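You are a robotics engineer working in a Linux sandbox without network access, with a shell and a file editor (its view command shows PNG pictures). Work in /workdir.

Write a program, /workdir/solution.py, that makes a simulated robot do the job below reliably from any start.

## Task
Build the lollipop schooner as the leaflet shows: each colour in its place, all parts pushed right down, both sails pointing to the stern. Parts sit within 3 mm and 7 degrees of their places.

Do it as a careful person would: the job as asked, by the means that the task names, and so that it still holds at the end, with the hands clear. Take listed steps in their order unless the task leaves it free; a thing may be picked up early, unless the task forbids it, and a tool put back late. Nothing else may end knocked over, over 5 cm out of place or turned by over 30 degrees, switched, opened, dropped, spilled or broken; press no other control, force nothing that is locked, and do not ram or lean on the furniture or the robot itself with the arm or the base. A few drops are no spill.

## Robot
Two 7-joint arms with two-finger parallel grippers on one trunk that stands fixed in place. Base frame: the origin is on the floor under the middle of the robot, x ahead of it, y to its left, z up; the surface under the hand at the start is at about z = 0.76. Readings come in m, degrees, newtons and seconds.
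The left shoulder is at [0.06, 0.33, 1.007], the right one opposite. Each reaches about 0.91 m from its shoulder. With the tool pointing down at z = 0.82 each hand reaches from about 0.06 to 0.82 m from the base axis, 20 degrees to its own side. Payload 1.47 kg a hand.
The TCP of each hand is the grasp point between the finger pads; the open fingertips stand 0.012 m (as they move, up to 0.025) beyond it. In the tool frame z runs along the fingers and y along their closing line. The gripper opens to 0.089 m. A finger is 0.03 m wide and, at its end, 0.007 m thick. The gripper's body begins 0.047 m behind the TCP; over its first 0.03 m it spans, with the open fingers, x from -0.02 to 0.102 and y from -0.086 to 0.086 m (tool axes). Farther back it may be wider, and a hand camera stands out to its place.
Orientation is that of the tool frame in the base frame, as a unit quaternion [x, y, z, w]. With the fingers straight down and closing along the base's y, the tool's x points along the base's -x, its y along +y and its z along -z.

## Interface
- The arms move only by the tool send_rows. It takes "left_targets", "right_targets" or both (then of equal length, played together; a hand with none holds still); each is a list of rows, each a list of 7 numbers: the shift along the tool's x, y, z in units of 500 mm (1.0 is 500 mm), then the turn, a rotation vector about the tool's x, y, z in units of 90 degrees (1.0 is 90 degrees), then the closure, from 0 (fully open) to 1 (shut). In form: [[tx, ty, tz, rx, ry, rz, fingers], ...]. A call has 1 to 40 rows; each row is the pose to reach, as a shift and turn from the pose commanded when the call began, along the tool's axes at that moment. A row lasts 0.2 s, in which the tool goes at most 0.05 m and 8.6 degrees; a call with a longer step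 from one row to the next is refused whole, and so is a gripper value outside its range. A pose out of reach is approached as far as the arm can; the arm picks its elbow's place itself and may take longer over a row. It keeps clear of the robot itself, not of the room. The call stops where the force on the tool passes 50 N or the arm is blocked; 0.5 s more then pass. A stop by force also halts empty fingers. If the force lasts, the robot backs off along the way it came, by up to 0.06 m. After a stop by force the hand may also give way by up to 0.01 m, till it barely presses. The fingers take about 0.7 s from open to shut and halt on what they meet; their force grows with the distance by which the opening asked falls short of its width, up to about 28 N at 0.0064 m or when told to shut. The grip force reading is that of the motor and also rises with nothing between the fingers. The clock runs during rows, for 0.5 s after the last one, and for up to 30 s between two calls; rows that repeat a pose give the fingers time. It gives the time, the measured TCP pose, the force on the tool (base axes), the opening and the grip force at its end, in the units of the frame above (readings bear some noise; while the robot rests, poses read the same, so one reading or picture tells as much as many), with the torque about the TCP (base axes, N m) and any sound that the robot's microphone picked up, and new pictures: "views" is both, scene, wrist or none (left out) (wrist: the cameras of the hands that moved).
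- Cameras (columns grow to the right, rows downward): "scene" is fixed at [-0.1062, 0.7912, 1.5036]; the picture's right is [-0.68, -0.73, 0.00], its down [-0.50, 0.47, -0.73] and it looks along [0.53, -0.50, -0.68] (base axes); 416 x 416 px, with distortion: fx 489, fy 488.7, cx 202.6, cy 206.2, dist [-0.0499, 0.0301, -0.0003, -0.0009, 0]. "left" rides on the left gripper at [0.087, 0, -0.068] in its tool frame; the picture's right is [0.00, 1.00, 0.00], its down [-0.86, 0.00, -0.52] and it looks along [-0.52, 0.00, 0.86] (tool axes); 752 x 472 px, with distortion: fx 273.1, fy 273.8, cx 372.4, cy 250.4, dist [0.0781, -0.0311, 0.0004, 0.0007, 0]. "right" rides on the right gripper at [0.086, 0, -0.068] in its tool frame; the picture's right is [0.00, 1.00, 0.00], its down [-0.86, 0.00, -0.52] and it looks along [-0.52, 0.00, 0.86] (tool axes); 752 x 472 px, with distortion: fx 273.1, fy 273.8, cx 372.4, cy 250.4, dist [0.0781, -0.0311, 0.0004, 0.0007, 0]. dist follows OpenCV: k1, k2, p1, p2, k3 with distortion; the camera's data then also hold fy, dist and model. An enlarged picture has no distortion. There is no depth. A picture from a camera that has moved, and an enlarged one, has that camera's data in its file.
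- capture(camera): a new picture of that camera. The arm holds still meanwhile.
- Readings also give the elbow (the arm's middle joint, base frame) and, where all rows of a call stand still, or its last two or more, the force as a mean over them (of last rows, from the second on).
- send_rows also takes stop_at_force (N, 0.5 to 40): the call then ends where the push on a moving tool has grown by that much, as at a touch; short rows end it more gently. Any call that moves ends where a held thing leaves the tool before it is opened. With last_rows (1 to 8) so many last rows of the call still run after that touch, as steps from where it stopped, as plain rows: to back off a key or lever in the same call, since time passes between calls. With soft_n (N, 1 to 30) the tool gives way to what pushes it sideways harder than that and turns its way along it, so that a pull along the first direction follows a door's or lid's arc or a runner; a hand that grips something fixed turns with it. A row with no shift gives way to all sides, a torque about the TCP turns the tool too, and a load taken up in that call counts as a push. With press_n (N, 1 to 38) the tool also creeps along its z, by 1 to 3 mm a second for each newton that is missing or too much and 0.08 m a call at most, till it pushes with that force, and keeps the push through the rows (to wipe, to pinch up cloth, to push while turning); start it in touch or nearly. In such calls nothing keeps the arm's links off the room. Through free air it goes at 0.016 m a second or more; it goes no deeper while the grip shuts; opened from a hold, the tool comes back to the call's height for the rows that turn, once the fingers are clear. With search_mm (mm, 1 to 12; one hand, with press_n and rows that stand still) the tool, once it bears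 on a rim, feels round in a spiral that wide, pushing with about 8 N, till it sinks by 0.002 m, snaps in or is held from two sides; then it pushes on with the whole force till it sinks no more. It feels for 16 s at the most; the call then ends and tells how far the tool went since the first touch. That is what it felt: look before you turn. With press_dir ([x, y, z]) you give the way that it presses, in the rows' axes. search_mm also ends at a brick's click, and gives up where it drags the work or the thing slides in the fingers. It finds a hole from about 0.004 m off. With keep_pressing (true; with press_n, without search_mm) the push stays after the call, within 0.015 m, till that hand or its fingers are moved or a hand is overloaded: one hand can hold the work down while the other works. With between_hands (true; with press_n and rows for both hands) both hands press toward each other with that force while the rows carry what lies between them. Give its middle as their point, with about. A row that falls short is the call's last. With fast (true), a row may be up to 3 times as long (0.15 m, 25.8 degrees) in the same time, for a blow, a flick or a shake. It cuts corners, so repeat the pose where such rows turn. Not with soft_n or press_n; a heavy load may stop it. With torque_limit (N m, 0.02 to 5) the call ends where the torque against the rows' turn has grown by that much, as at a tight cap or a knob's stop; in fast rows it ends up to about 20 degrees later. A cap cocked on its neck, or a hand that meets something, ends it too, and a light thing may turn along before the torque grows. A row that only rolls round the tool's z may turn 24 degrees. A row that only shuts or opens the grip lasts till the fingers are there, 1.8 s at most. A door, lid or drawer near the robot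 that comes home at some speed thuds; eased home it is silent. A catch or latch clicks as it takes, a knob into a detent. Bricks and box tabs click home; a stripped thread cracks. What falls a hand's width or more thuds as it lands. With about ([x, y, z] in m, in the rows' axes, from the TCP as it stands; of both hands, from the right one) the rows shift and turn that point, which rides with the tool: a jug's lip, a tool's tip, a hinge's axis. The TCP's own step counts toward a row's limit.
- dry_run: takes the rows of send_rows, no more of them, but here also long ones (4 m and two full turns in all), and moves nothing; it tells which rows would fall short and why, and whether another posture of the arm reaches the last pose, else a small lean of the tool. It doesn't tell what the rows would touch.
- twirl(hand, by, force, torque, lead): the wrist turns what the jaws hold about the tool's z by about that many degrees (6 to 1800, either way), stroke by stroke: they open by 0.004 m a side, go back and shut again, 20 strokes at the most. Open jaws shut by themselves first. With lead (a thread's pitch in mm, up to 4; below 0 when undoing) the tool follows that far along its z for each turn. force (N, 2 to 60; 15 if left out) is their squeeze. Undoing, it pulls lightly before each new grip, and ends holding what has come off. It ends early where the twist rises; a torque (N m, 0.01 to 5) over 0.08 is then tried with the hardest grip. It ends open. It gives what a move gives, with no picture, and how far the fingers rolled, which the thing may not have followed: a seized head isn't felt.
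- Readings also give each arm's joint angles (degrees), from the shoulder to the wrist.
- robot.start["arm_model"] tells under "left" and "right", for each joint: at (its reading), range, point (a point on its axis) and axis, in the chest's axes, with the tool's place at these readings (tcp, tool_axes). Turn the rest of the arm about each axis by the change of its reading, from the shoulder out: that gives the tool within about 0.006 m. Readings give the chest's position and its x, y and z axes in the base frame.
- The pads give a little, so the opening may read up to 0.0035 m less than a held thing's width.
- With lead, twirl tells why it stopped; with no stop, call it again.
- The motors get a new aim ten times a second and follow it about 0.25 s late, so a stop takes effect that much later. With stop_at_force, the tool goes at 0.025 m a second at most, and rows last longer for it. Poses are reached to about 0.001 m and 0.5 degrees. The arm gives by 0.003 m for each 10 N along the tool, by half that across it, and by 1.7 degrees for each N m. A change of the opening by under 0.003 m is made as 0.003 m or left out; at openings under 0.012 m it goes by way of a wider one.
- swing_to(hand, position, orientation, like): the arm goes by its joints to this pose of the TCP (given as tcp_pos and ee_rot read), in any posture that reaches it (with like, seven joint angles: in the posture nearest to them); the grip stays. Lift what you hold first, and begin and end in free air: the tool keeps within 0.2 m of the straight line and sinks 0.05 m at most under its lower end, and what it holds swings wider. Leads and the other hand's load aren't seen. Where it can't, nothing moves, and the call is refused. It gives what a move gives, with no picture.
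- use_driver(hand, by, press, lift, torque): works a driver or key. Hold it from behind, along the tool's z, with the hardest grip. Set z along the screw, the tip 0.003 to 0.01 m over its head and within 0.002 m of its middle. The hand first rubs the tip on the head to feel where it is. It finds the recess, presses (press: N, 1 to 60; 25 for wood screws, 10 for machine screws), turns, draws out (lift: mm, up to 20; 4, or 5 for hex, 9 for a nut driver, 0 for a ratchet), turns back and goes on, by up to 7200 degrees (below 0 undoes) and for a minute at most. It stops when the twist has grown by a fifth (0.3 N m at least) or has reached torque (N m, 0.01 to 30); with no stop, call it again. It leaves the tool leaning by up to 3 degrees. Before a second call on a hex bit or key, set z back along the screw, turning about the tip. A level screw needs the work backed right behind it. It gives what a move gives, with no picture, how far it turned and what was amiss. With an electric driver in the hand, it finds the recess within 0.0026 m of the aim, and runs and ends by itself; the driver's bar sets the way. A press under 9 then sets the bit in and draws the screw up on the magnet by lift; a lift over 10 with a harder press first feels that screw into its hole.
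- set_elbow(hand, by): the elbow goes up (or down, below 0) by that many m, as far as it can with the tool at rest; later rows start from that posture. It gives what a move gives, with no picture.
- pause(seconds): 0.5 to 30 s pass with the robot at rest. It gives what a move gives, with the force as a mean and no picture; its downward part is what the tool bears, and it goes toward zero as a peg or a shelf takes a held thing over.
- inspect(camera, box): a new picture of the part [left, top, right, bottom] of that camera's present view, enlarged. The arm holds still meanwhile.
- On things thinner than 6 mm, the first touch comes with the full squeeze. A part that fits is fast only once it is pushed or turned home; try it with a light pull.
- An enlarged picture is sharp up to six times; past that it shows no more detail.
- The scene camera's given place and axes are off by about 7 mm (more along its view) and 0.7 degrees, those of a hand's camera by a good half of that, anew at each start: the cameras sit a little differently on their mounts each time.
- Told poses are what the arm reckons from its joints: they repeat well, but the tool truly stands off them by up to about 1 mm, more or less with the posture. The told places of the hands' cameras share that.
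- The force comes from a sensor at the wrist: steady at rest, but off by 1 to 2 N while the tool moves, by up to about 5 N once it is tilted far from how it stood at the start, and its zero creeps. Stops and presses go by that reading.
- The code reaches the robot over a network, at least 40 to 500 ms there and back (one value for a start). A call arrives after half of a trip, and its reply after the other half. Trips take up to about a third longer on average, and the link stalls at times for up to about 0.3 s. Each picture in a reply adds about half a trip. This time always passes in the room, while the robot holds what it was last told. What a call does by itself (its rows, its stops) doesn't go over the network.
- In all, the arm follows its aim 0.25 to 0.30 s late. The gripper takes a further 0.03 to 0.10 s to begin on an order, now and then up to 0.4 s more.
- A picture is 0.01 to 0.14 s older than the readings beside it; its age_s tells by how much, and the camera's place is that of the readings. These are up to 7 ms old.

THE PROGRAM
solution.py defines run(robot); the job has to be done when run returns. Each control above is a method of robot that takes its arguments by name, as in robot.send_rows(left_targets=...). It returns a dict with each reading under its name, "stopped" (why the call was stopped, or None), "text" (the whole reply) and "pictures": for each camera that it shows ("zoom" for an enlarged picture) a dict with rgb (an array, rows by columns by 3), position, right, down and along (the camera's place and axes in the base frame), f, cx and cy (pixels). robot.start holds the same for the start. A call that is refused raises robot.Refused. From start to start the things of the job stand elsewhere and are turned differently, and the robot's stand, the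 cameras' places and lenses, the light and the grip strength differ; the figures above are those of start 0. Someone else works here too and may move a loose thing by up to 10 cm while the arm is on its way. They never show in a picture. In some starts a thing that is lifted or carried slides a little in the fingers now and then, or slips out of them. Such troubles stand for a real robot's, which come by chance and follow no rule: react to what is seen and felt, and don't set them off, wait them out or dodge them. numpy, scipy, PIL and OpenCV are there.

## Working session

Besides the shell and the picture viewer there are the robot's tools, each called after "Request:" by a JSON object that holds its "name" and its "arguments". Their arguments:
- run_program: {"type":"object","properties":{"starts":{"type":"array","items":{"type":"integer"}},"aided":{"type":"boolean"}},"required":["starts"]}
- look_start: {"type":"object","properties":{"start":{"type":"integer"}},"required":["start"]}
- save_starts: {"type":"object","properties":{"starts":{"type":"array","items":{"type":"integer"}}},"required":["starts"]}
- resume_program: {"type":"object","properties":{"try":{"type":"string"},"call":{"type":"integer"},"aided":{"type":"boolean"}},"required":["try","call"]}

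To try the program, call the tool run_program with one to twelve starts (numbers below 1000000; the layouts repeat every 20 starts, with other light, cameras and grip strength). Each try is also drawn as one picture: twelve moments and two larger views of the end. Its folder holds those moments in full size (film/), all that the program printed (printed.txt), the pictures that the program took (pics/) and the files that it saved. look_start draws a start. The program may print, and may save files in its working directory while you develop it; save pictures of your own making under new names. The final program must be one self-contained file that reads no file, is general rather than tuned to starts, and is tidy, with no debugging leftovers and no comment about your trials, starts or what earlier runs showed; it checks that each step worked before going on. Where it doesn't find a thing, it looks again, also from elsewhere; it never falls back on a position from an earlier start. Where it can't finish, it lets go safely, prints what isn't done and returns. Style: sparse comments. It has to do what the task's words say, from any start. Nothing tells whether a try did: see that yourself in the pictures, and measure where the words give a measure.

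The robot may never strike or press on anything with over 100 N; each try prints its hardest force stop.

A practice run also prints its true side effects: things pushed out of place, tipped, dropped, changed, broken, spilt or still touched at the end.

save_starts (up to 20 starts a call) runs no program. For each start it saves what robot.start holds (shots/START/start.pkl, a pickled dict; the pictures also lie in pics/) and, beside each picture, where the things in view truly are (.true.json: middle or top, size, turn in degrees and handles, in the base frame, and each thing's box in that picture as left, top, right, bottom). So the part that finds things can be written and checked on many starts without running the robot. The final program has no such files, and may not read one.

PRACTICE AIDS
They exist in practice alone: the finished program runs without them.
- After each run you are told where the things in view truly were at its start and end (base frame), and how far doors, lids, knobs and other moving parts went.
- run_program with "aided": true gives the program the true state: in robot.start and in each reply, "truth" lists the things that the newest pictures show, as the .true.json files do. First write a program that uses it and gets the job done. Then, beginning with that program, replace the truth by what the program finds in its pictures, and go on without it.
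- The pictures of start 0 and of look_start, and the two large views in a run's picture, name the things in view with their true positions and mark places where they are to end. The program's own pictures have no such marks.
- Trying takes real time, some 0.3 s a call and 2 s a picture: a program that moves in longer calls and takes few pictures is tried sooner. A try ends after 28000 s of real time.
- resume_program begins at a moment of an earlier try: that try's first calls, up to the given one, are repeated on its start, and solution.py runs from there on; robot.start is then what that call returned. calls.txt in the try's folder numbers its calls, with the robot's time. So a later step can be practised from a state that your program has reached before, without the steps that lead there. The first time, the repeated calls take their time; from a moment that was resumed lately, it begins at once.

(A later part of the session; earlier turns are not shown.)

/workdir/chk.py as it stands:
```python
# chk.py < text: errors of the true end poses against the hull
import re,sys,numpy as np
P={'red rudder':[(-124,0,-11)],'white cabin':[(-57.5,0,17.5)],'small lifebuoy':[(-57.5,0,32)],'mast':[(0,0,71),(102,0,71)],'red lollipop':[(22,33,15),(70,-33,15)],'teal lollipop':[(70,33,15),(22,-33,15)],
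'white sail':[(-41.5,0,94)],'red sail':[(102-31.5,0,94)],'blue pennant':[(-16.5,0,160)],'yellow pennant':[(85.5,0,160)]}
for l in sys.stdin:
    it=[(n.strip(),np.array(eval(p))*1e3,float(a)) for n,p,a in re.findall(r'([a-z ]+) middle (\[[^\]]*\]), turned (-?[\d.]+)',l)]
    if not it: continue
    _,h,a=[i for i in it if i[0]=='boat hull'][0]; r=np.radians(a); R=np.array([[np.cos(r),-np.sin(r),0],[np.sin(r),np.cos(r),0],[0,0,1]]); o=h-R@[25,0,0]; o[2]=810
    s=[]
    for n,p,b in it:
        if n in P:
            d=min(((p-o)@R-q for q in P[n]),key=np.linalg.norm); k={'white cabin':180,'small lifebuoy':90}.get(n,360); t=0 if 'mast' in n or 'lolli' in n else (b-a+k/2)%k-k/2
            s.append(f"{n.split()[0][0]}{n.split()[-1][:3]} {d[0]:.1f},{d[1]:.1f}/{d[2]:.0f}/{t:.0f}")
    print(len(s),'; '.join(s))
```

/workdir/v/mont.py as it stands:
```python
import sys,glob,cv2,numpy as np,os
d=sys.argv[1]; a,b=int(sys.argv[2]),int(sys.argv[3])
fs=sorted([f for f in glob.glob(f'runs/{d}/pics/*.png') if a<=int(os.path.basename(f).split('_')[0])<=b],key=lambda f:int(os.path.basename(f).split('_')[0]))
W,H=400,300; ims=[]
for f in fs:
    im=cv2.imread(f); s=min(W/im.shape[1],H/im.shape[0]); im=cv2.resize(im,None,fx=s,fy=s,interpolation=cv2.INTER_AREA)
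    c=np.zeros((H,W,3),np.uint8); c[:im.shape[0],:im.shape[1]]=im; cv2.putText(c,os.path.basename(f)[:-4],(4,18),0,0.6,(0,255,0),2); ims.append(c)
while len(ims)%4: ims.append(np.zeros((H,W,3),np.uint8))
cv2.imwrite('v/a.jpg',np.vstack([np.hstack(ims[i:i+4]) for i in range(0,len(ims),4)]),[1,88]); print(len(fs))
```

```bash
cd /workdir; python3 chk.py <<'E'
boat hull middle [0.491, 0.241, 0.789], turned -94.0 degrees; mast middle [0.486, 0.165, 0.881], turned -148.0 degrees; red sail middle [0.489, 0.198, 0.904], turned -94.0 degrees; yellow pennant middle [0.487, 0.183, 0.97], turned -93.0 degrees; mast middle [0.493, 0.267, 0.881], turned -116.0 degrees; white sail middle [0.496, 0.309, 0.904], turned -94.0 degrees; blue pennant middle [0.494, 0.285, 0.97], turned -94.0 degrees; red lollipop middle [0.456, 0.197, 0.825], turned -12.0 degrees; teal lollipop middle [0.522, 0.193, 0.825], turned 42.0 degrees; teal lollipop middle [0.459, 0.245, 0.825], turned 141.0 degrees; red lollipop middle [0.524, 0.242, 0.825], turned 64.0 degrees; white cabin middle [0.496, 0.324, 0.827], turned 86.0 degrees; small lifebuoy middle [0.496, 0.324, 0.842], turned 177.0 degrees; red rudder middle [0.501, 0.39, 0.799], turned -94.0 degrees
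boat hull middle [0.51, 0.115, 0.789], turned -136.0 degrees; mast middle [0.456, 0.062, 0.881], turned -145.0 degrees; red sail middle [0.478, 0.084, 0.904], turned -135.0 degrees; yellow pennant middle [0.468, 0.073, 0.97], turned -135.0 degrees; mast middle [0.529, 0.134, 0.881], turned -129.0 degrees; white sail middle [0.559, 0.164, 0.904], turned -134.0 degrees; blue pennant middle [0.542, 0.147, 0.97], turned -135.0 degrees; red lollipop middle [0.536, 0.094, 0.825], turned -157.0 degrees; teal lollipop middle [0.501, 0.06, 0.825], turned 159.0 degrees; teal lollipop middle [0.489, 0.141, 0.825], turned -8.0 degrees; red lollipop middle [0.454, 0.107, 0.825], turned 177.0 degrees; white cabin middle [0.57, 0.173, 0.827], turned 44.0 degrees; small lifebuoy middle [0.57, 0.173, 0.842], turned -136.0 degrees; red rudder middle [0.617, 0.22, 0.799], turned -134.0 degrees
boat hull middle [0.438, 0.053, 0.789], turned -93.0 degrees; mast middle [0.435, -0.024, 0.881], turned -23.0 degrees; red sail middle [0.436, 0.008, 0.905], turned -93.0 degrees; yellow pennant middle [0.435, -0.007, 0.97], turned -92.0 degrees; mast middle [0.439, 0.081, 0.881], turned -104.0 degrees; white sail middle [0.441, 0.123, 0.903], turned -93.0 degrees; blue pennant middle [0.439, 0.099, 0.97], turned -91.0 degrees; red lollipop middle [0.402, 0.01, 0.825], turned -62.0 degrees; teal lollipop middle [0.405, 0.058, 0.825], turned 174.0 degrees; teal lollipop middle [0.469, 0.007, 0.825], turned -148.0 degrees; red lollipop middle [0.471, 0.055, 0.825], turned 127.0 degrees; white cabin middle [0.442, 0.136, 0.827], turned 88.0 degrees; small lifebuoy middle [0.442, 0.136, 0.842], turned 177.0 degrees; red rudder middle [0.444, 0.203, 0.799], turned -92.0 degrees
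boat hull middle [0.483, 0.244, 0.789], turned -101.0 degrees; mast middle [0.469, 0.171, 0.881], turned -135.0 degrees; red sail middle [0.475, 0.203, 0.904], turned -101.0 degrees; yellow pennant middle [0.472, 0.189, 0.97], turned -98.0 degrees; mast middle [0.488, 0.271, 0.881], turned -134.0 degrees; white sail middle [0.498, 0.312, 0.903], turned -103.0 degrees; blue pennant middle [0.492, 0.289, 0.97], turned -101.0 degrees; red lollipop middle [0.442, 0.207, 0.825], turned 101.0 degrees; teal lollipop middle [0.451, 0.254, 0.825], turned 14.0 degrees; teal lollipop middle [0.507, 0.193, 0.825], turned -137.0 degrees; red lollipop middle [0.517, 0.241, 0.825], turned 103.0 degrees; white cabin middle [0.498, 0.326, 0.827], turned -101.0 degrees; small lifebuoy middle [0.498, 0.326, 0.842], turned -101.0 degrees; red rudder middle [0.511, 0.391, 0.799], turned -101.0 degrees
boat hull middle [0.422, 0.255, 0.789], turned 102.0 degrees; mast middle [0.405, 0.329, 0.881], turned -127.0 degrees; red sail middle [0.412, 0.297, 0.904], turned 102.0 degrees; yellow pennant middle [0.409, 0.311, 0.97], turned 102.0 degrees; mast middle [0.427, 0.228, 0.881], turned -135.0 degrees; white sail middle [0.437, 0.187, 0.903], turned 103.0 degrees; blue pennant middle [0.432, 0.21, 0.969], turned 103.0 degrees; teal lollipop middle [0.38, 0.292, 0.825], turned 4.0 degrees; teal lollipop middle [0.455, 0.26, 0.825], turned -22.0 degrees; red lollipop middle [0.391, 0.245, 0.825], turned 4.0 degrees; white cabin middle [0.44, 0.174, 0.827], turned -78.0 degrees; small lifebuoy middle [0.44, 0.174, 0.842], turned -78.0 degrees; red rudder middle [0.454, 0.108, 0.799], turned 102.0 degrees
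boat hull middle [0.475, 0.145, 0.789], turned -95.0 degrees; mast middle [0.469, 0.069, 0.881], turned -146.0 degrees; red sail middle [0.472, 0.101, 0.904], turned -95.0 degrees; yellow pennant middle [0.471, 0.085, 0.97], turned -95.0 degrees; mast middle [0.478, 0.172, 0.881], turned -114.0 degrees; white sail middle [0.481, 0.214, 0.904], turned -95.0 degrees; blue pennant middle [0.479, 0.19, 0.969], turned -94.0 degrees; red lollipop middle [0.508, 0.145, 0.825], turned 74.0 degrees; teal lollipop middle [0.504, 0.098, 0.825], turned 156.0 degrees; teal lollipop middle [0.443, 0.151, 0.825], turned 51.0 degrees; red lollipop middle [0.438, 0.104, 0.825], turned -10.0 degrees; white cabin middle [0.482, 0.228, 0.827], turned 85.0 degrees; small lifebuoy middle [0.482, 0.228, 0.842], turned -95.0 degrees; red rudder middle [0.488, 0.294, 0.799], turned -95.0 degrees
boat hull middle [0.348, 0.055, 0.789], turned -99.0 degrees; mast middle [0.336, -0.02, 0.881], turned -151.0 degrees; red sail middle [0.341, 0.012, 0.904], turned -99.0 degrees; yellow pennant middle [0.338, -0.002, 0.969], turned -96.0 degrees; mast middle [0.352, 0.081, 0.881], turned -116.0 degrees; white sail middle [0.359, 0.123, 0.904], turned -99.0 degrees; blue pennant middle [0.356, 0.099, 0.969], turned -99.0 degrees; red lollipop middle [0.38, 0.052, 0.825], turned 153.0 degrees; teal lollipop middle [0.374, 0.005, 0.825], turned -78.0 degrees; teal lollipop middle [0.315, 0.064, 0.825], turned 147.0 degrees; red lollipop middle [0.308, 0.015, 0.825], turned 133.0 degrees; white cabin middle [0.361, 0.136, 0.827], turned 81.0 degrees; small lifebuoy middle [0.361, 0.137, 0.842], turned 81.0 degrees; red rudder middle [0.372, 0.203, 0.799], turned -99.0 degrees
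boat hull middle [0.492, 0.098, 0.789], turned -43.0 degrees; mast middle [0.548, 0.045, 0.881], turned -125.0 degrees; red sail middle [0.524, 0.067, 0.904], turned -43.0 degrees; yellow pennant middle [0.535, 0.057, 0.97], turned -43.0 degrees; mast middle [0.472, 0.117, 0.881], turned -124.0 degrees; white sail middle [0.442, 0.146, 0.903], turned -43.0 degrees; blue pennant middle [0.458, 0.129, 0.97], turned -41.0 degrees; red lollipop middle [0.501, 0.043, 0.825], turned 148.0 degrees; teal lollipop middle [0.467, 0.077, 0.825], turned 70.0 degrees; teal lollipop middle [0.547, 0.092, 0.825], turned -4.0 degrees; red lollipop middle [0.512, 0.125, 0.825], turned 123.0 degrees; white cabin middle [0.431, 0.155, 0.827], turned 137.0 degrees; small lifebuoy middle [0.431, 0.155, 0.842], turned -43.0 degrees; red rudder middle [0.383, 0.201, 0.799], turned -45.0 degrees
boat hull middle [0.438, 0.108, 0.789], turned -91.0 degrees; mast middle [0.439, 0.135, 0.881], turned -137.0 degrees; red sail middle [0.438, 0.064, 0.904], turned -91.0 degrees; yellow pennant middle [0.438, 0.05, 0.97], turned -91.0 degrees; mast middle [0.438, 0.032, 0.881], turned -147.0 degrees; white sail middle [0.44, 0.177, 0.904], turned -91.0 degrees; blue pennant middle [0.439, 0.153, 0.97], turned -91.0 degrees; red lollipop middle [0.404, 0.064, 0.825], turned 138.0 degrees; teal lollipop middle [0.406, 0.111, 0.825], turned 91.0 degrees; teal lollipop middle [0.472, 0.063, 0.825], turned -178.0 degrees; red lollipop middle [0.472, 0.11, 0.825], turned 165.0 degrees; white cabin middle [0.439, 0.191, 0.827], turned -91.0 degrees; small lifebuoy middle [0.44, 0.19, 0.842], turned 179.0 degrees; red rudder middle [0.44, 0.258, 0.799], turned -91.0 degrees
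boat hull middle [0.526, 0.195, 0.789], turned -94.0 degrees; mast middle [0.521, 0.119, 0.881], turned -143.0 degrees; red sail middle [0.523, 0.151, 0.904], turned -94.0 degrees; yellow pennant middle [0.522, 0.137, 0.97], turned -92.0 degrees; mast middle [0.527, 0.223, 0.881], turned -126.0 degrees; white sail middle [0.53, 0.265, 0.903], turned -94.0 degrees; blue pennant middle [0.528, 0.241, 0.97], turned -93.0 degrees; red lollipop middle [0.558, 0.197, 0.825], turned -169.0 degrees; teal lollipop middle [0.492, 0.2, 0.825], turned 107.0 degrees; teal lollipop middle [0.556, 0.149, 0.825], turned -171.0 degrees; red lollipop middle [0.49, 0.152, 0.825], turned -64.0 degrees; white cabin middle [0.531, 0.278, 0.827], turned 86.0 degrees; small lifebuoy middle [0.531, 0.278, 0.842], turned 176.0 degrees; red rudder middle [0.535, 0.345, 0.799], turned -93.0 degrees
E
ls runs/055_start214/pics | grep png | sort -n | tail -5; python3 v/mont.py 055_start214 455 999
```

```text
13 mmas -0.8,0.3/0/0; rsai -2.5,1.0/0/0; ypen -2.4,0.1/0/1; mmas -1.1,0.2/0/0; wsai -1.7,0.2/0/0; bpen -2.6,-0.1/0/0; rlol 1.3,1.2/0/0; tlol 0.7,1.3/0/0; tlol 1.2,0.8/0/0; rlol -0.3,-0.2/0/0; wcab -0.6,-0.8/-0/0; slif -0.6,-0.8/0/1; rrud -0.3,-0.4/0/0
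13 mmas -1.3,0.6/0/0; rsai -0.9,0.1/0/1; ypen -1.1,1.0/0/1; mmas -1.9,-0.5/0/0; wsai -2.8,-1.2/0/2; bpen -3.7,-0.8/0/1; rlol -1.1,0.2/0/0; tlol -0.3,0.3/0/0; tlol 0.0,-0.3/0/0; rlol 0.8,-0.1/0/0; wcab -1.0,-0.0/-0/0; slif -1.0,-0.0/0/0; rrud -0.9,-1.2/0/2
13 mmas 0.1,1.0/0/0; rsai -0.5,0.4/1/0; ypen -0.4,0.1/0/1; mmas -3.0,-0.5/0/0; wsai -3.6,-0.7/-1/0; bpen -4.5,-1.4/0/2; rlol -0.2,-0.7/0/0; tlol -0.3,-0.2/0/0; tlol -0.7,0.4/0/0; rlol -0.7,-0.1/0/0; wcab -0.6,-0.3/-0/1; slif -0.6,-0.3/0/0; rrud -1.1,-1.9/0/1
13 mmas -2.7,0.2/0/0; rsai -3.7,-0.0/0/0; ypen -4.4,-0.3/0/3; mmas -2.5,-0.2/0/0; wsai -3.1,1.7/-1/-2; bpen -4.4,0.2/0/0; rlol -0.9,-0.2/0/0; tlol -0.7,-0.3/0/0; tlol 0.5,0.3/0/0; rlol -0.5,0.9/0/0; wcab -0.9,-0.9/-0/0; slif -0.9,-0.9/0/0; rrud -0.6,-0.6/0/0
12 mmas -1.1,1.2/0/0; rsai -2.3,1.0/0/0; ypen -3.0,1.1/0/0; mmas -2.4,0.7/0/0; wsai -3.1,-0.5/-1/1; bpen -4.6,-0.4/-1/1; tlol -0.1,0.4/0/0; tlol 1.0,-0.3/0/0; rlol -0.3,-0.6/0/0; wcab -0.5,-0.8/-0/0; slif -0.5,-0.8/0/0; rrud -1.4,-0.7/0/0
13 mmas -0.8,0.6/0/0; rsai -1.4,0.8/0/0; ypen -0.4,1.2/0/0; mmas -2.2,0.6/0/0; wsai -2.8,-0.0/0/0; bpen -3.7,0.1/-1/1; rlol 0.1,-0.1/0/0; tlol -0.7,-0.0/0/0; tlol -0.2,0.6/0/0; rlol -0.9,-0.3/0/0; wcab -0.8,-0.3/-0/0; slif -0.8,-0.3/0/0; rrud -0.6,-0.0/0/0
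13 mmas -1.0,-0.1/0/0; rsai -1.9,-0.2/0/0; ypen -2.6,-1.0/-1/3; mmas -1.3,-0.1/0/0; wsai -2.4,0.2/0/0; bpen -3.2,1.0/-1/0; rlol 1.0,-0.9/0/0; tlol 0.3,0.5/0/0; tlol -0.7,-1.0/0/0; rlol 0.8,-0.3/0/0; wcab 0.5,0.2/-0/0; slif -0.5,0.0/0/0; rrud -0.9,0.6/0/0
13 mmas 0.1,-0.6/0/0; rsai -1.0,-0.8/0/0; ypen -1.1,-0.7/0/0; mmas -2.6,0.3/0/0; wsai -2.8,1.0/-1/0; bpen -4.5,-0.5/0/2; rlol -0.9,-1.1/0/0; tlol -1.0,0.6/0/0; tlol -0.7,0.1/0/0; rlol -0.8,0.4/0/0; wcab -1.0,0.1/-0/0; slif -1.0,0.1/0/0; rrud -1.0,1.0/0/-2
13 mmas -2.0,0.5/0/0; rsai -1.5,0.8/0/0; ypen -2.5,1.0/0/0; mmas -1.0,1.3/0/0; wsai -2.5,0.8/0/0; bpen -3.5,0.2/0/0; rlol -0.4,-0.2/0/0; tlol 0.6,1.0/0/0; tlol -0.6,1.8/0/0; rlol 0.4,1.0/0/0; wcab -0.5,-0.4/-0/0; slif 0.5,0.6/0/0; rrud -1.0,-0.6/0/0
13 mmas -0.8,0.3/0/0; rsai -1.4,0.1/0/0; ypen -2.4,0.1/0/2; mmas -3.0,-1.0/0/0; wsai -3.6,-0.9/-1/0; bpen -4.5,-1.2/0/1; rlol -1.2,-1.2/0/0; tlol 0.4,-1.3/0/0; tlol -1.2,0.1/0/0; rlol 0.4,0.1/0/0; wcab -0.6,-0.8/-0/0; slif -0.6,-0.8/0/0; rrud -1.3,-1.5/0/1
464_zoom.png
469_left.png
471_left.png
473_left.png
475_left.png
7
```

View /workdir/v/a.jpg

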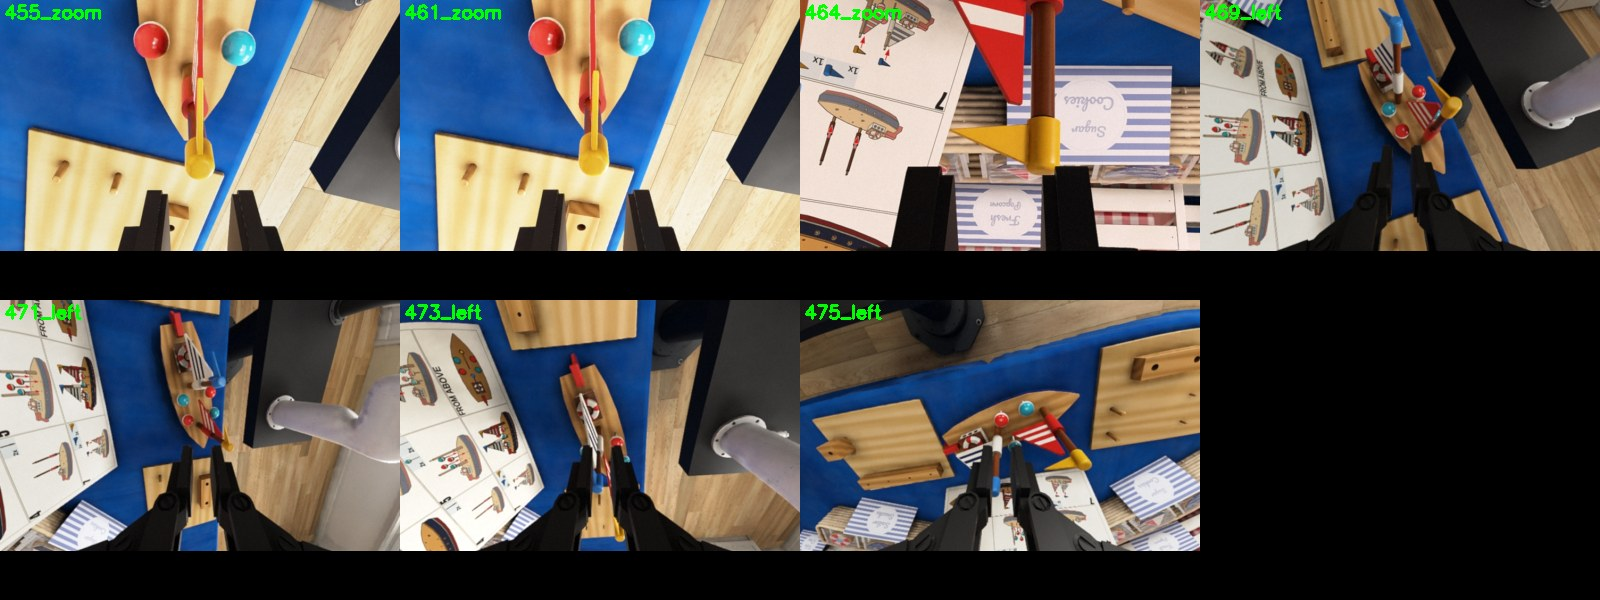

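Request:
{"name": "run_program", "arguments": {"starts": [220,221,222,223,224,225,226,227,228,229], "aided": false}}

```text
start 220: the program ran to its end; ended at 1138 s after 599 calls; force stops 0; side effects: none; picture: runs/056_start220/film.png
truly, at the start (base frame, m): boat hull middle [0.454, 0.245, 0.789], turned 10.0 degrees; mast middle [0.381, 0.524, 0.867], turned -88.0 degrees; red sail middle [0.529, 0.442, 0.817], turned -88.0 degrees; yellow pennant middle [0.411, 0.579, 0.779], turned -171.0 degrees; mast middle [0.383, 0.449, 0.867], turned -88.0 degrees; white sail middle [0.463, 0.45, 0.817], turned -88.0 degrees; blue pennant middle [0.332, 0.612, 0.779], turned -73.0 degrees; red lollipop middle [0.502, 0.009, 0.782], turned -16.0 degrees; teal lollipop middle [0.484, -0.072, 0.778], turned -14.0 degrees; teal lollipop middle [0.494, -0.095, 0.778], turned 170.0 degrees; red lollipop middle [0.528, -0.125, 0.811], turned -89.0 degrees; white cabin middle [0.425, 0.023, 0.786], turned 24.0 degrees; small lifebuoy middle [0.456, -0.139, 0.775], turned 69.0 degrees; red rudder middle [0.401, -0.076, 0.775], turned -105.0 degrees; lollipop board middle [0.453, -0.096, 0.785], turned -89.0 degrees; rigging board middle [0.451, 0.507, 0.782], turned -88.0 degrees
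truly, at the end (base frame, m): boat hull middle [0.454, 0.245, 0.789], turned 10.0 degrees; mast middle [0.53, 0.258, 0.881], turned -114.0 degrees; red sail middle [0.498, 0.253, 0.904], turned 10.0 degrees; yellow pennant middle [0.513, 0.255, 0.97], turned 10.0 degrees; mast middle [0.427, 0.24, 0.881], turned -114.0 degrees; white sail middle [0.386, 0.231, 0.903], turned 13.0 degrees; blue pennant middle [0.409, 0.237, 0.97], turned 9.0 degrees; red lollipop middle [0.505, 0.219, 0.825], turned -69.0 degrees; teal lollipop middle [0.493, 0.285, 0.825], turned -51.0 degrees; teal lollipop middle [0.457, 0.212, 0.825], turned 103.0 degrees; red lollipop middle [0.446, 0.277, 0.825], turned -118.0 degrees; white cabin middle [0.373, 0.231, 0.827], turned 10.0 degrees; small lifebuoy middle [0.373, 0.231, 0.842], turned -170.0 degrees; red rudder middle [0.307, 0.219, 0.799], turned 10.0 degrees; rigging board middle [0.451, 0.507, 0.782], turned -88.0 degrees; side plate middle [0.43, -0.54, 0.77], turned -90.0 degrees
Trouble: the blue pennant is not where it was.
Trouble: the left arm was stopped on its way.
Trouble: the blue pennant cannot be passed to the other hand.
The schooner is built.

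start 221: the program ran to its end; ended at 857 s after 434 calls; force stops 0; side effects: none; picture: runs/056_start221/film.png
truly, at the start (base frame, m): boat hull middle [0.417, 0.192, 0.789], turned 62.0 degrees; mast middle [0.38, 0.527, 0.867], turned -93.0 degrees; red sail middle [0.519, 0.432, 0.817], turned -93.0 degrees; yellow pennant middle [0.417, 0.597, 0.779], turned -124.0 degrees; mast middle [0.375, 0.452, 0.867], turned -93.0 degrees; white sail middle [0.455, 0.445, 0.817], turned -93.0 degrees; blue pennant middle [0.418, 0.656, 0.77], turned -2.0 degrees; red lollipop middle [0.576, -0.015, 0.782], turned 177.0 degrees; teal lollipop middle [0.507, -0.091, 0.782], turned -170.0 degrees; teal lollipop middle [0.57, -0.219, 0.778], turned 15.0 degrees; red lollipop middle [0.498, -0.137, 0.778], turned -9.0 degrees; white cabin middle [0.365, -0.151, 0.786], turned -90.0 degrees; small lifebuoy middle [0.463, -0.244, 0.775], turned -144.0 degrees; red rudder middle [0.468, -0.015, 0.775], turned 53.0 degrees; lollipop board middle [0.462, -0.115, 0.785], turned -90.0 degrees; rigging board middle [0.448, 0.503, 0.782], turned -93.0 degrees
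truly, at the end (base frame, m): boat hull middle [0.417, 0.192, 0.789], turned 62.0 degrees; mast middle [0.404, 0.169, 0.881], turned -148.0 degrees; red sail middle [0.437, 0.231, 0.905], turned 61.0 degrees; yellow pennant middle [0.445, 0.244, 0.97], turned 62.0 degrees; mast middle [0.453, 0.259, 0.881], turned -119.0 degrees; white sail middle [0.385, 0.131, 0.904], turned 63.0 degrees; blue pennant middle [0.397, 0.153, 0.97], turned 64.0 degrees; red lollipop middle [0.386, 0.204, 0.825], turned 111.0 degrees; teal lollipop middle [0.444, 0.172, 0.825], turned 112.0 degrees; teal lollipop middle [0.408, 0.247, 0.825], turned -140.0 degrees; red lollipop middle [0.467, 0.217, 0.825], turned -140.0 degrees; white cabin middle [0.377, 0.119, 0.827], turned -118.0 degrees; small lifebuoy middle [0.378, 0.119, 0.842], turned 152.0 degrees; red rudder middle [0.346, 0.06, 0.799], turned 63.0 degrees; rigging board middle [0.448, 0.503, 0.782], turned -93.0 degrees; side plate middle [0.43, -0.54, 0.77], turned -90.0 degrees
The schooner is built.

start 222: the program ran to its end; ended at 1295 s after 726 calls; force stops 0; side effects: none; picture: runs/056_start222/film.png
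truly, at the start (base frame, m): boat hull middle [0.497, 0.251, 0.789], turned -102.0 degrees; mast middle [0.418, 0.584, 0.867], turned -89.0 degrees; red sail middle [0.565, 0.5, 0.817], turned -89.0 degrees; yellow pennant middle [0.442, 0.453, 0.779], turned 44.0 degrees; mast middle [0.42, 0.509, 0.867], turned -89.0 degrees; white sail middle [0.5, 0.508, 0.817], turned -89.0 degrees; blue pennant middle [0.449, 0.585, 0.779], turned 101.0 degrees; red lollipop middle [0.618, 0.041, 0.782], turned -174.0 degrees; teal lollipop middle [0.548, -0.026, 0.782], turned 7.0 degrees; teal lollipop middle [0.558, -0.181, 0.782], turned -143.0 degrees; red lollipop middle [0.621, -0.117, 0.79], turned 167.0 degrees; white cabin middle [0.379, 0.036, 0.783], turned 94.0 degrees; small lifebuoy middle [0.421, -0.083, 0.775], turned 166.0 degrees; red rudder middle [0.509, 0.058, 0.774], turned 4.0 degrees; lollipop board middle [0.512, -0.065, 0.785], turned -90.0 degrees; rigging board middle [0.489, 0.565, 0.782], turned -89.0 degrees
truly, at the end (base frame, m): boat hull middle [0.497, 0.251, 0.789], turned -102.0 degrees; mast middle [0.481, 0.177, 0.881], turned -159.0 degrees; red sail middle [0.488, 0.209, 0.904], turned -102.0 degrees; yellow pennant middle [0.485, 0.196, 0.97], turned -101.0 degrees; mast middle [0.502, 0.277, 0.881], turned -112.0 degrees; white sail middle [0.511, 0.319, 0.904], turned -101.0 degrees; blue pennant middle [0.506, 0.296, 0.97], turned -101.0 degrees; red lollipop middle [0.456, 0.214, 0.825], turned 114.0 degrees; teal lollipop middle [0.464, 0.261, 0.825], turned 180.0 degrees; teal lollipop middle [0.52, 0.199, 0.825], turned -155.0 degrees; red lollipop middle [0.529, 0.246, 0.825], turned 143.0 degrees; white cabin middle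 [0.514, 0.331, 0.827], turned 78.0 degrees; small lifebuoy middle [0.514, 0.331, 0.842], turned -102.0 degrees; red rudder middle [0.528, 0.397, 0.799], turned -103.0 degrees; rigging board middle [0.498, 0.549, 0.782], turned -88.0 degrees; side plate middle [0.48, -0.49, 0.77], turned -90.0 degrees
The schooner is built.

start 223: the program ran to its end; ended at 967 s after 542 calls; force stops 0; side effects: none; picture: runs/056_start223/film.png
truly, at the start (base frame, m): boat hull middle [0.514, 0.2, 0.789], turned -95.0 degrees; mast middle [0.385, 0.534, 0.867], turned -92.0 degrees; red sail middle [0.527, 0.44, 0.817], turned -92.0 degrees; yellow pennant middle [0.46, 0.664, 0.765], turned 0.0 degrees; mast middle [0.382, 0.459, 0.867], turned -92.0 degrees; white sail middle [0.462, 0.453, 0.817], turned -92.0 degrees; blue pennant middle [0.479, 0.604, 0.779], turned -24.0 degrees; red lollipop middle [0.492, 0.062, 0.773], turned 51.0 degrees; teal lollipop middle [0.617, -0.105, 0.769], turned -38.0 degrees; teal lollipop middle [0.497, -0.209, 0.782], turned 4.0 degrees; red lollipop middle [0.562, -0.125, 0.791], turned 85.0 degrees; white cabin middle [0.366, -0.007, 0.786], turned -136.0 degrees; small lifebuoy middle [0.367, -0.214, 0.775], turned 69.0 degrees; red rudder middle [0.468, -0.057, 0.775], turned -32.0 degrees; rigging board middle [0.455, 0.511, 0.782], turned -92.0 degrees; lollipop board middle [0.462, -0.115, 0.785], turned -90.0 degrees
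truly, at the end (base frame, m): boat hull middle [0.514, 0.2, 0.789], turned -95.0 degrees; mast middle [0.517, 0.227, 0.881], turned -129.0 degrees; red sail middle [0.51, 0.157, 0.904], turned -95.0 degrees; yellow pennant middle [0.509, 0.143, 0.969], turned -94.0 degrees; mast middle [0.507, 0.125, 0.881], turned -46.0 degrees; white sail middle [0.52, 0.269, 0.903], turned -95.0 degrees; blue pennant middle [0.519, 0.246, 0.969], turned -93.0 degrees; red lollipop middle [0.478, 0.157, 0.825], turned 154.0 degrees; teal lollipop middle [0.48, 0.206, 0.825], turned -37.0 degrees; teal lollipop middle [0.544, 0.153, 0.825], turned 25.0 degrees; red lollipop middle [0.547, 0.2, 0.825], turned 50.0 degrees; white cabin middle [0.521, 0.282, 0.827], turned -95.0 degrees; small lifebuoy middle [0.521, 0.282, 0.842], turned 175.0 degrees; red rudder middle [0.526, 0.349, 0.799], turned -95.0 degrees; rigging board middle [0.454, 0.511, 0.782], turned -92.0 degrees; side plate middle [0.43, -0.54, 0.77], turned -90.0 degrees
Trouble: the mainsail does not sit right.
The schooner is built.

start 224: the program ran to its end; ended at 798 s after 455 calls; force stops 0; side effects: none; picture: runs/056_start224/film.png
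truly, at the start (base frame, m): boat hull middle [0.476, 0.263, 0.789], turned -92.0 degrees; mast middle [0.392, 0.585, 0.867], turned -90.0 degrees; red sail middle [0.537, 0.497, 0.817], turned -90.0 degrees; yellow pennant middle [0.456, 0.607, 0.779], turned -81.0 degrees; mast middle [0.392, 0.51, 0.867], turned -90.0 degrees; white sail middle [0.472, 0.507, 0.817], turned -90.0 degrees; blue pennant middle [0.423, 0.672, 0.779], turned -147.0 degrees; red lollipop middle [0.499, 0.039, 0.782], turned -25.0 degrees; teal lollipop middle [0.568, -0.033, 0.79], turned 12.0 degrees; teal lollipop middle [0.57, -0.199, 0.773], turned -48.0 degrees; red lollipop middle [0.488, -0.127, 0.782], turned 164.0 degrees; white cabin middle [0.367, 0.057, 0.786], turned -128.0 degrees; small lifebuoy middle [0.368, -0.171, 0.775], turned -27.0 degrees; red rudder middle [0.475, -0.175, 0.775], turned -89.0 degrees; lollipop board middle [0.462, -0.065, 0.785], turned -90.0 degrees; rigging board middle [0.462, 0.565, 0.782], turned -90.0 degrees
truly, at the end (base frame, m): boat hull middle [0.476, 0.263, 0.789], turned -92.0 degrees; mast middle [0.474, 0.188, 0.881], turned -148.0 degrees; red sail middle [0.475, 0.221, 0.904], turned -92.0 degrees; yellow pennant middle [0.474, 0.207, 0.97], turned -92.0 degrees; mast middle [0.476, 0.29, 0.881], turned -125.0 degrees; white sail middle [0.478, 0.333, 0.903], turned -92.0 degrees; blue pennant middle [0.477, 0.31, 0.969], turned -91.0 degrees; red lollipop middle [0.508, 0.266, 0.825], turned -42.0 degrees; teal lollipop middle [0.508, 0.217, 0.825], turned -24.0 degrees; teal lollipop middle [0.442, 0.268, 0.825], turned -8.0 degrees; red lollipop middle [0.442, 0.219, 0.825], turned 176.0 degrees; white cabin middle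 [0.478, 0.346, 0.827], turned 88.0 degrees; small lifebuoy middle [0.478, 0.346, 0.842], turned 88.0 degrees; red rudder middle [0.48, 0.413, 0.799], turned -92.0 degrees; rigging board middle [0.462, 0.565, 0.782], turned -90.0 degrees; side plate middle [0.43, -0.49, 0.77], turned -90.0 degrees
Trouble: the cabin did not come along.
Trouble: the teal lollipop did not come along.
The schooner is built.

start 225: the program ran to its end; ended at 889 s after 523 calls; force stops 0; side effects: none; picture: runs/056_start225/film.png
truly, at the start (base frame, m): boat hull middle [0.553, 0.074, 0.789], turned 5.0 degrees; mast middle [0.492, 0.385, 0.867], turned -90.0 degrees; red sail middle [0.637, 0.297, 0.817], turned -90.0 degrees; yellow pennant middle [0.467, 0.432, 0.779], turned 173.0 degrees; mast middle [0.492, 0.31, 0.867], turned -90.0 degrees; white sail middle [0.572, 0.307, 0.817], turned -90.0 degrees; blue pennant middle [0.413, 0.288, 0.764], turned 51.0 degrees; red lollipop middle [0.591, -0.142, 0.774], turned 178.0 degrees; teal lollipop middle [0.712, -0.221, 0.769], turned -153.0 degrees; teal lollipop middle [0.725, -0.283, 0.769], turned 83.0 degrees; red lollipop middle [0.595, -0.277, 0.782], turned 180.0 degrees; white cabin middle [0.465, -0.171, 0.786], turned -149.0 degrees; small lifebuoy middle [0.574, -0.377, 0.775], turned 15.0 degrees; red rudder middle [0.458, -0.317, 0.775], turned -78.0 degrees; lollipop board middle [0.562, -0.265, 0.785], turned -90.0 degrees; rigging board middle [0.562, 0.365, 0.782], turned -90.0 degrees
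truly, at the end (base frame, m): boat hull middle [0.552, 0.074, 0.789], turned 4.0 degrees; mast middle [0.627, 0.08, 0.881], turned -121.0 degrees; red sail middle [0.594, 0.077, 0.904], turned 6.0 degrees; yellow pennant middle [0.608, 0.079, 0.969], turned 5.0 degrees; mast middle [0.525, 0.073, 0.881], turned -123.0 degrees; white sail middle [0.483, 0.069, 0.904], turned 5.0 degrees; blue pennant middle [0.507, 0.072, 0.97], turned 3.0 degrees; red lollipop middle [0.547, 0.108, 0.825], turned 100.0 degrees; teal lollipop middle [0.594, 0.112, 0.825], turned -45.0 degrees; teal lollipop middle [0.552, 0.041, 0.825], turned -85.0 degrees; red lollipop middle [0.599, 0.045, 0.825], turned -169.0 degrees; white cabin middle [0.47, 0.069, 0.827], turned -176.0 degrees; small lifebuoy middle [0.47, 0.068, 0.842], turned 4.0 degrees; red rudder middle [0.403, 0.063, 0.799], turned 6.0 degrees; side plate middle [0.53, -0.69, 0.77], turned -90.0 degrees; rigging board middle [0.563, 0.365, 0.782], turned -90.0 degrees
Trouble: the rudder does not go on.
Trouble: the red lollipop is not where it was.
Trouble: the blue pennant did not come along.
The schooner is built.

start 226: the program ran to its end; ended at 1802 s after 826 calls; force stops 0; side effects: boat mast on the floor; picture: runs/056_start226/film.png
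truly, at the start (base frame, m): boat hull middle [0.454, 0.104, 0.789], turned -173.0 degrees; mast middle [0.38, 0.364, 0.867], turned -86.0 degrees; red sail middle [0.531, 0.287, 0.817], turned -86.0 degrees; yellow pennant middle [0.423, 0.371, 0.779], turned 81.0 degrees; mast middle [0.385, 0.29, 0.867], turned -86.0 degrees; white sail middle [0.465, 0.292, 0.817], turned -86.0 degrees; blue pennant middle [0.407, 0.468, 0.779], turned 76.0 degrees; red lollipop middle [0.493, -0.161, 0.782], turned 178.0 degrees; teal lollipop middle [0.496, -0.244, 0.782], turned -164.0 degrees; teal lollipop middle [0.574, -0.356, 0.782], turned 161.0 degrees; red lollipop middle [0.536, -0.294, 0.811], turned -90.0 degrees; white cabin middle [0.346, -0.367, 0.786], turned -22.0 degrees; small lifebuoy middle [0.37, -0.169, 0.775], turned 61.0 degrees; red rudder middle [0.575, -0.264, 0.775], turned 138.0 degrees; lollipop board middle [0.462, -0.265, 0.785], turned -90.0 degrees; rigging board middle [0.452, 0.349, 0.782], turned -86.0 degrees
truly, at the end (base frame, m): boat hull middle [0.454, 0.104, 0.789], turned -173.0 degrees; mast middle [0.479, 0.107, 0.881], turned -91.0 degrees; red sail middle [0.531, 0.287, 0.817], turned -86.0 degrees; yellow pennant middle [0.423, 0.371, 0.779], turned 81.0 degrees; mast middle [0.199, 0.139, 0.051], turned 144.0 degrees; white sail middle [0.465, 0.293, 0.817], turned -86.0 degrees; blue pennant middle [0.407, 0.468, 0.779], turned 76.0 degrees; red lollipop middle [0.493, -0.161, 0.782], turned 178.0 degrees; teal lollipop middle [0.496, -0.244, 0.782], turned -164.0 degrees; teal lollipop middle [0.574, -0.356, 0.782], turned 161.0 degrees; red lollipop middle [0.536, -0.294, 0.811], turned -90.0 degrees; white cabin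 middle [0.536, 0.115, 0.827], turned 7.0 degrees; small lifebuoy middle [0.536, 0.115, 0.842], turned 98.0 degrees; red rudder middle [0.603, 0.123, 0.8], turned -173.0 degrees; side plate middle [0.43, 0.79, 0.77], turned -90.0 degrees; side plate middle [0.43, -0.69, 0.77], turned -90.0 degrees
Trouble: the rudder cannot be passed to the other hand.
Trouble: the left arm was stopped on its way.
Trouble: the mast is nowhere to be seen.
Trouble: the mast is nowhere to be seen.
Trouble: the mast is nowhere to be seen.
Trouble: the mast is nowhere to be seen.
Trouble: the mast is nowhere to be seen.
Trouble: the mast is nowhere to be seen.
Trouble: the mast is nowhere to be seen.
Trouble: the mast is nowhere to be seen.
Not done: foremast, aft port lollipop, fore port lollipop, aft starboard lollipop, fore starboard lollipop, mainsail, foresail, main pennant, fore pennant.

start 227: the program ran to its end; ended at 704 s after 380 calls; force stops 0; side effects: none; picture: runs/056_start227/film.png
truly, at the start (base frame, m): boat hull middle [0.427, 0.098, 0.789], turned -112.0 degrees; mast middle [0.392, 0.435, 0.867], turned -90.0 degrees; red sail middle [0.537, 0.347, 0.817], turned -90.0 degrees; yellow pennant middle [0.335, 0.497, 0.779], turned -51.0 degrees; mast middle [0.392, 0.36, 0.867], turned -90.0 degrees; white sail middle [0.472, 0.357, 0.817], turned -90.0 degrees; blue pennant middle [0.479, 0.529, 0.779], turned -141.0 degrees; red lollipop middle [0.577, -0.121, 0.79], turned -157.0 degrees; teal lollipop middle [0.571, -0.249, 0.79], turned 74.0 degrees; teal lollipop middle [0.486, -0.355, 0.778], turned 91.0 degrees; red lollipop middle [0.437, -0.292, 0.778], turned -136.0 degrees; white cabin middle [0.348, -0.204, 0.786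], turned 60.0 degrees; small lifebuoy middle [0.466, -0.11, 0.775], turned -31.0 degrees; red rudder middle [0.404, -0.13, 0.775], turned 18.0 degrees; schooner leaflet middle [0.72, 0.08, 0.893], turned -90.0 degrees; rigging board middle [0.462, 0.415, 0.782], turned -90.0 degrees
truly, at the end (base frame, m): boat hull middle [0.424, 0.104, 0.789], turned -112.0 degrees; mast middle [0.434, 0.129, 0.881], turned -135.0 degrees; red sail middle [0.408, 0.064, 0.904], turned -112.0 degrees; yellow pennant middle [0.403, 0.051, 0.97], turned -112.0 degrees; mast middle [0.396, 0.034, 0.881], turned -157.0 degrees; white sail middle [0.45, 0.168, 0.904], turned -112.0 degrees; blue pennant middle [0.441, 0.145, 0.97], turned -112.0 degrees; red lollipop middle [0.455, 0.094, 0.825], turned 153.0 degrees; teal lollipop middle [0.438, 0.05, 0.825], turned 35.0 degrees; teal lollipop middle [0.395, 0.12, 0.825], turned 83.0 degrees; red lollipop middle [0.376, 0.076, 0.825], turned -138.0 degrees; white cabin middle [0.456, 0.181, 0.827], turned 68.0 degrees; small lifebuoy middle [0.455, 0.18, 0.842], turned 158.0 degrees; red rudder middle [0.481, 0.243, 0.799], turned -113.0 degrees; rigging board middle [0.462, 0.415, 0.782], turned -90.0 degrees; side plate middle [0.43, -0.64, 0.77], turned -90.0 degrees
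The schooner is built.

start 228: the program ran to its end; ended at 993 s after 441 calls; force stops 0; side effects: none; picture: runs/056_start228/film.png
truly, at the start (base frame, m): boat hull middle [0.64, 0.055, 0.789], turned 97.0 degrees; mast middle [0.592, 0.385, 0.867], turned -90.0 degrees; red sail middle [0.737, 0.297, 0.817], turned -90.0 degrees; yellow pennant middle [0.674, 0.51, 0.77], turned -3.0 degrees; mast middle [0.592, 0.31, 0.867], turned -90.0 degrees; white sail middle [0.672, 0.307, 0.817], turned -90.0 degrees; blue pennant middle [0.557, 0.433, 0.779], turned -153.0 degrees; red lollipop middle [0.79, -0.123, 0.769], turned 21.0 degrees; teal lollipop middle [0.781, -0.238, 0.782], turned -3.0 degrees; teal lollipop middle [0.751, -0.432, 0.769], turned 116.0 degrees; red lollipop middle [0.763, -0.347, 0.792], turned 97.0 degrees; white cabin middle [0.648, -0.303, 0.786], turned 150.0 degrees; small lifebuoy middle [0.569, -0.314, 0.775], turned -31.0 degrees; red rudder middle [0.551, -0.379, 0.789], turned 97.0 degrees; lollipop board middle [0.662, -0.265, 0.785], turned -90.0 degrees
truly, at the end (base frame, m): boat hull middle [0.64, 0.055, 0.789], turned 97.0 degrees; mast middle [0.643, 0.029, 0.881], turned -131.0 degrees; red sail middle [0.634, 0.097, 0.904], turned 96.0 degrees; yellow pennant middle [0.633, 0.111, 0.97], turned 97.0 degrees; mast middle [0.631, 0.129, 0.881], turned -108.0 degrees; white sail middle [0.648, -0.013, 0.904], turned 97.0 degrees; blue pennant middle [0.645, 0.011, 0.97], turned 97.0 degrees; red lollipop middle [0.668, 0.103, 0.825], turned 116.0 degrees; teal lollipop middle [0.673, 0.055, 0.825], turned -132.0 degrees; teal lollipop middle [0.601, 0.096, 0.825], turned -139.0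 degrees; red lollipop middle [0.608, 0.048, 0.825], turned -138.0 degrees; white cabin middle [0.65, -0.027, 0.827], turned 97.0 degrees; small lifebuoy middle [0.65, -0.027, 0.842], turned 7.0 degrees; red rudder middle [0.658, -0.094, 0.799], turned 98.0 degrees
The schooner is built.

start 229: the program ran to its end; ended at 913 s after 465 calls; force stops 0; side effects: none; picture: runs/056_start229/film.png
truly, at the start (base frame, m): boat hull middle [0.443, 0.09, 0.789], turned -92.0 degrees; mast middle [0.381, 0.413, 0.867], turned -87.0 degrees; red sail middle [0.53, 0.332, 0.817], turned -87.0 degrees; yellow pennant middle [0.389, 0.52, 0.779], turned 0.0 degrees; mast middle [0.384, 0.338, 0.867], turned -87.0 degrees; white sail middle [0.464, 0.339, 0.817], turned -87.0 degrees; blue pennant middle [0.37, 0.476, 0.779], turned -50.0 degrees; red lollipop middle [0.605, -0.079, 0.769], turned -158.0 degrees; teal lollipop middle [0.536, -0.186, 0.811], turned -90.0 degrees; teal lollipop middle [0.491, -0.293, 0.782], turned -5.0 degrees; red lollipop middle [0.537, -0.245, 0.811], turned -90.0 degrees; white cabin middle [0.371, -0.113, 0.786], turned -105.0 degrees; small lifebuoy middle [0.336, -0.317, 0.773], turned -17.0 degrees; red rudder middle [0.552, -0.365, 0.771], turned -101.0 degrees; rigging board middle [0.452, 0.396, 0.782], turned -87.0 degrees; lollipop board middle [0.462, -0.215, 0.785], turned -90.0 degrees
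truly, at the end (base frame, m): boat hull middle [0.443, 0.09, 0.789], turned -92.0 degrees; mast middle [0.444, 0.117, 0.881], turned -124.0 degrees; red sail middle [0.442, 0.048, 0.904], turned -92.0 degrees; yellow pennant middle [0.442, 0.034, 0.97], turned -93.0 degrees; mast middle [0.441, 0.015, 0.881], turned -126.0 degrees; white sail middle [0.446, 0.159, 0.904], turned -93.0 degrees; blue pennant middle [0.445, 0.136, 0.97], turned -93.0 degrees; red lollipop middle [0.408, 0.047, 0.825], turned -65.0 degrees; teal lollipop middle [0.474, 0.043, 0.825], turned 79.0 degrees; teal lollipop middle [0.41, 0.095, 0.825], turned 82.0 degrees; red lollipop middle [0.475, 0.091, 0.825], turned 63.0 degrees; white cabin middle [0.446, 0.173, 0.827], turned -92.0 degrees; small lifebuoy middle [0.446, 0.172, 0.842], turned 87.0 degrees; red rudder middle [0.449, 0.24, 0.799], turned -94.0 degrees; rigging board middle [0.452, 0.396, 0.782], turned -87.0 degrees; side plate middle [0.43, -0.64, 0.77], turned -90.0 degrees
Trouble: no hold on the red lollipop.
Trouble: no hold on the red lollipop.
Trouble: no hold on the red lollipop.
The schooner is built.
```

```bash
cd /workdir; seq() { awk '{k=$4; if(k=="swing_to")c="w"; else if(k=="send_rows")c="r"; else if(k=="inspect")c="I"; else c="C"; if($1%50==1)printf "\n%d ",$1; printf "%s",c}' runs/$1/calls.txt | head -$2; echo; }; seq 056_start226 6; ls runs/056_start226/pics | grep png | sort -n | head -70 | tr '\n' ' ' | sed 's/_zoom.png//g; s/.png//g'; ls runs/056_start226/film
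```

```text
1 rrrrwwwwwCCwCwCwCwwCwCwCwCwCwwwIwIwrwwwwIrrrrwwwII
51 rrwwwwwwrrrrwCwCwCwCrwwIrrrwwwwwwwwIIrrrrwwwwwwwIr
101 wIrIwIrrrrIIwrwIrrrwwIrwwwwIrIIrrrIIwrrwwIrrrwwIwI
151 rIIrrrIIwwrwwwIrrrwwIrwwwwIrIIrrrrIIwwwwwwwwIrrrwr
201 rrwCwCwCwCwwCwCwCwCwwCwCwCwCwwCwCwCwCwCwwCwCwCwwCw

000_left 000_right 000_scene 012_left 013_right 016_right 018_right 020_right 025_right 027_left 030_left 032_left 035_left 040 043 052 063 064 082_right 085_right 087_right 089_right 094 108 109 124 127 129 131 137 138 143 149 156 158 159 164 165 172 178 181 183 184 188 189 197 204 210 212 213 219 220 230 239_left 242_left 244_left 246_left 250_left 252_left 254_left 256_left 260_left 262_left 264_left 266_left 269_left 272_left 274_left 276_left 278_right 00_0s.png
01_47s.png
02_107s.png
03_177s.png
04_278s.png
05_427s.png
06_601s.png
07_846s.png
08_1042s.png
09_1281s.png
10_1497s.png
11_1802s.png
```

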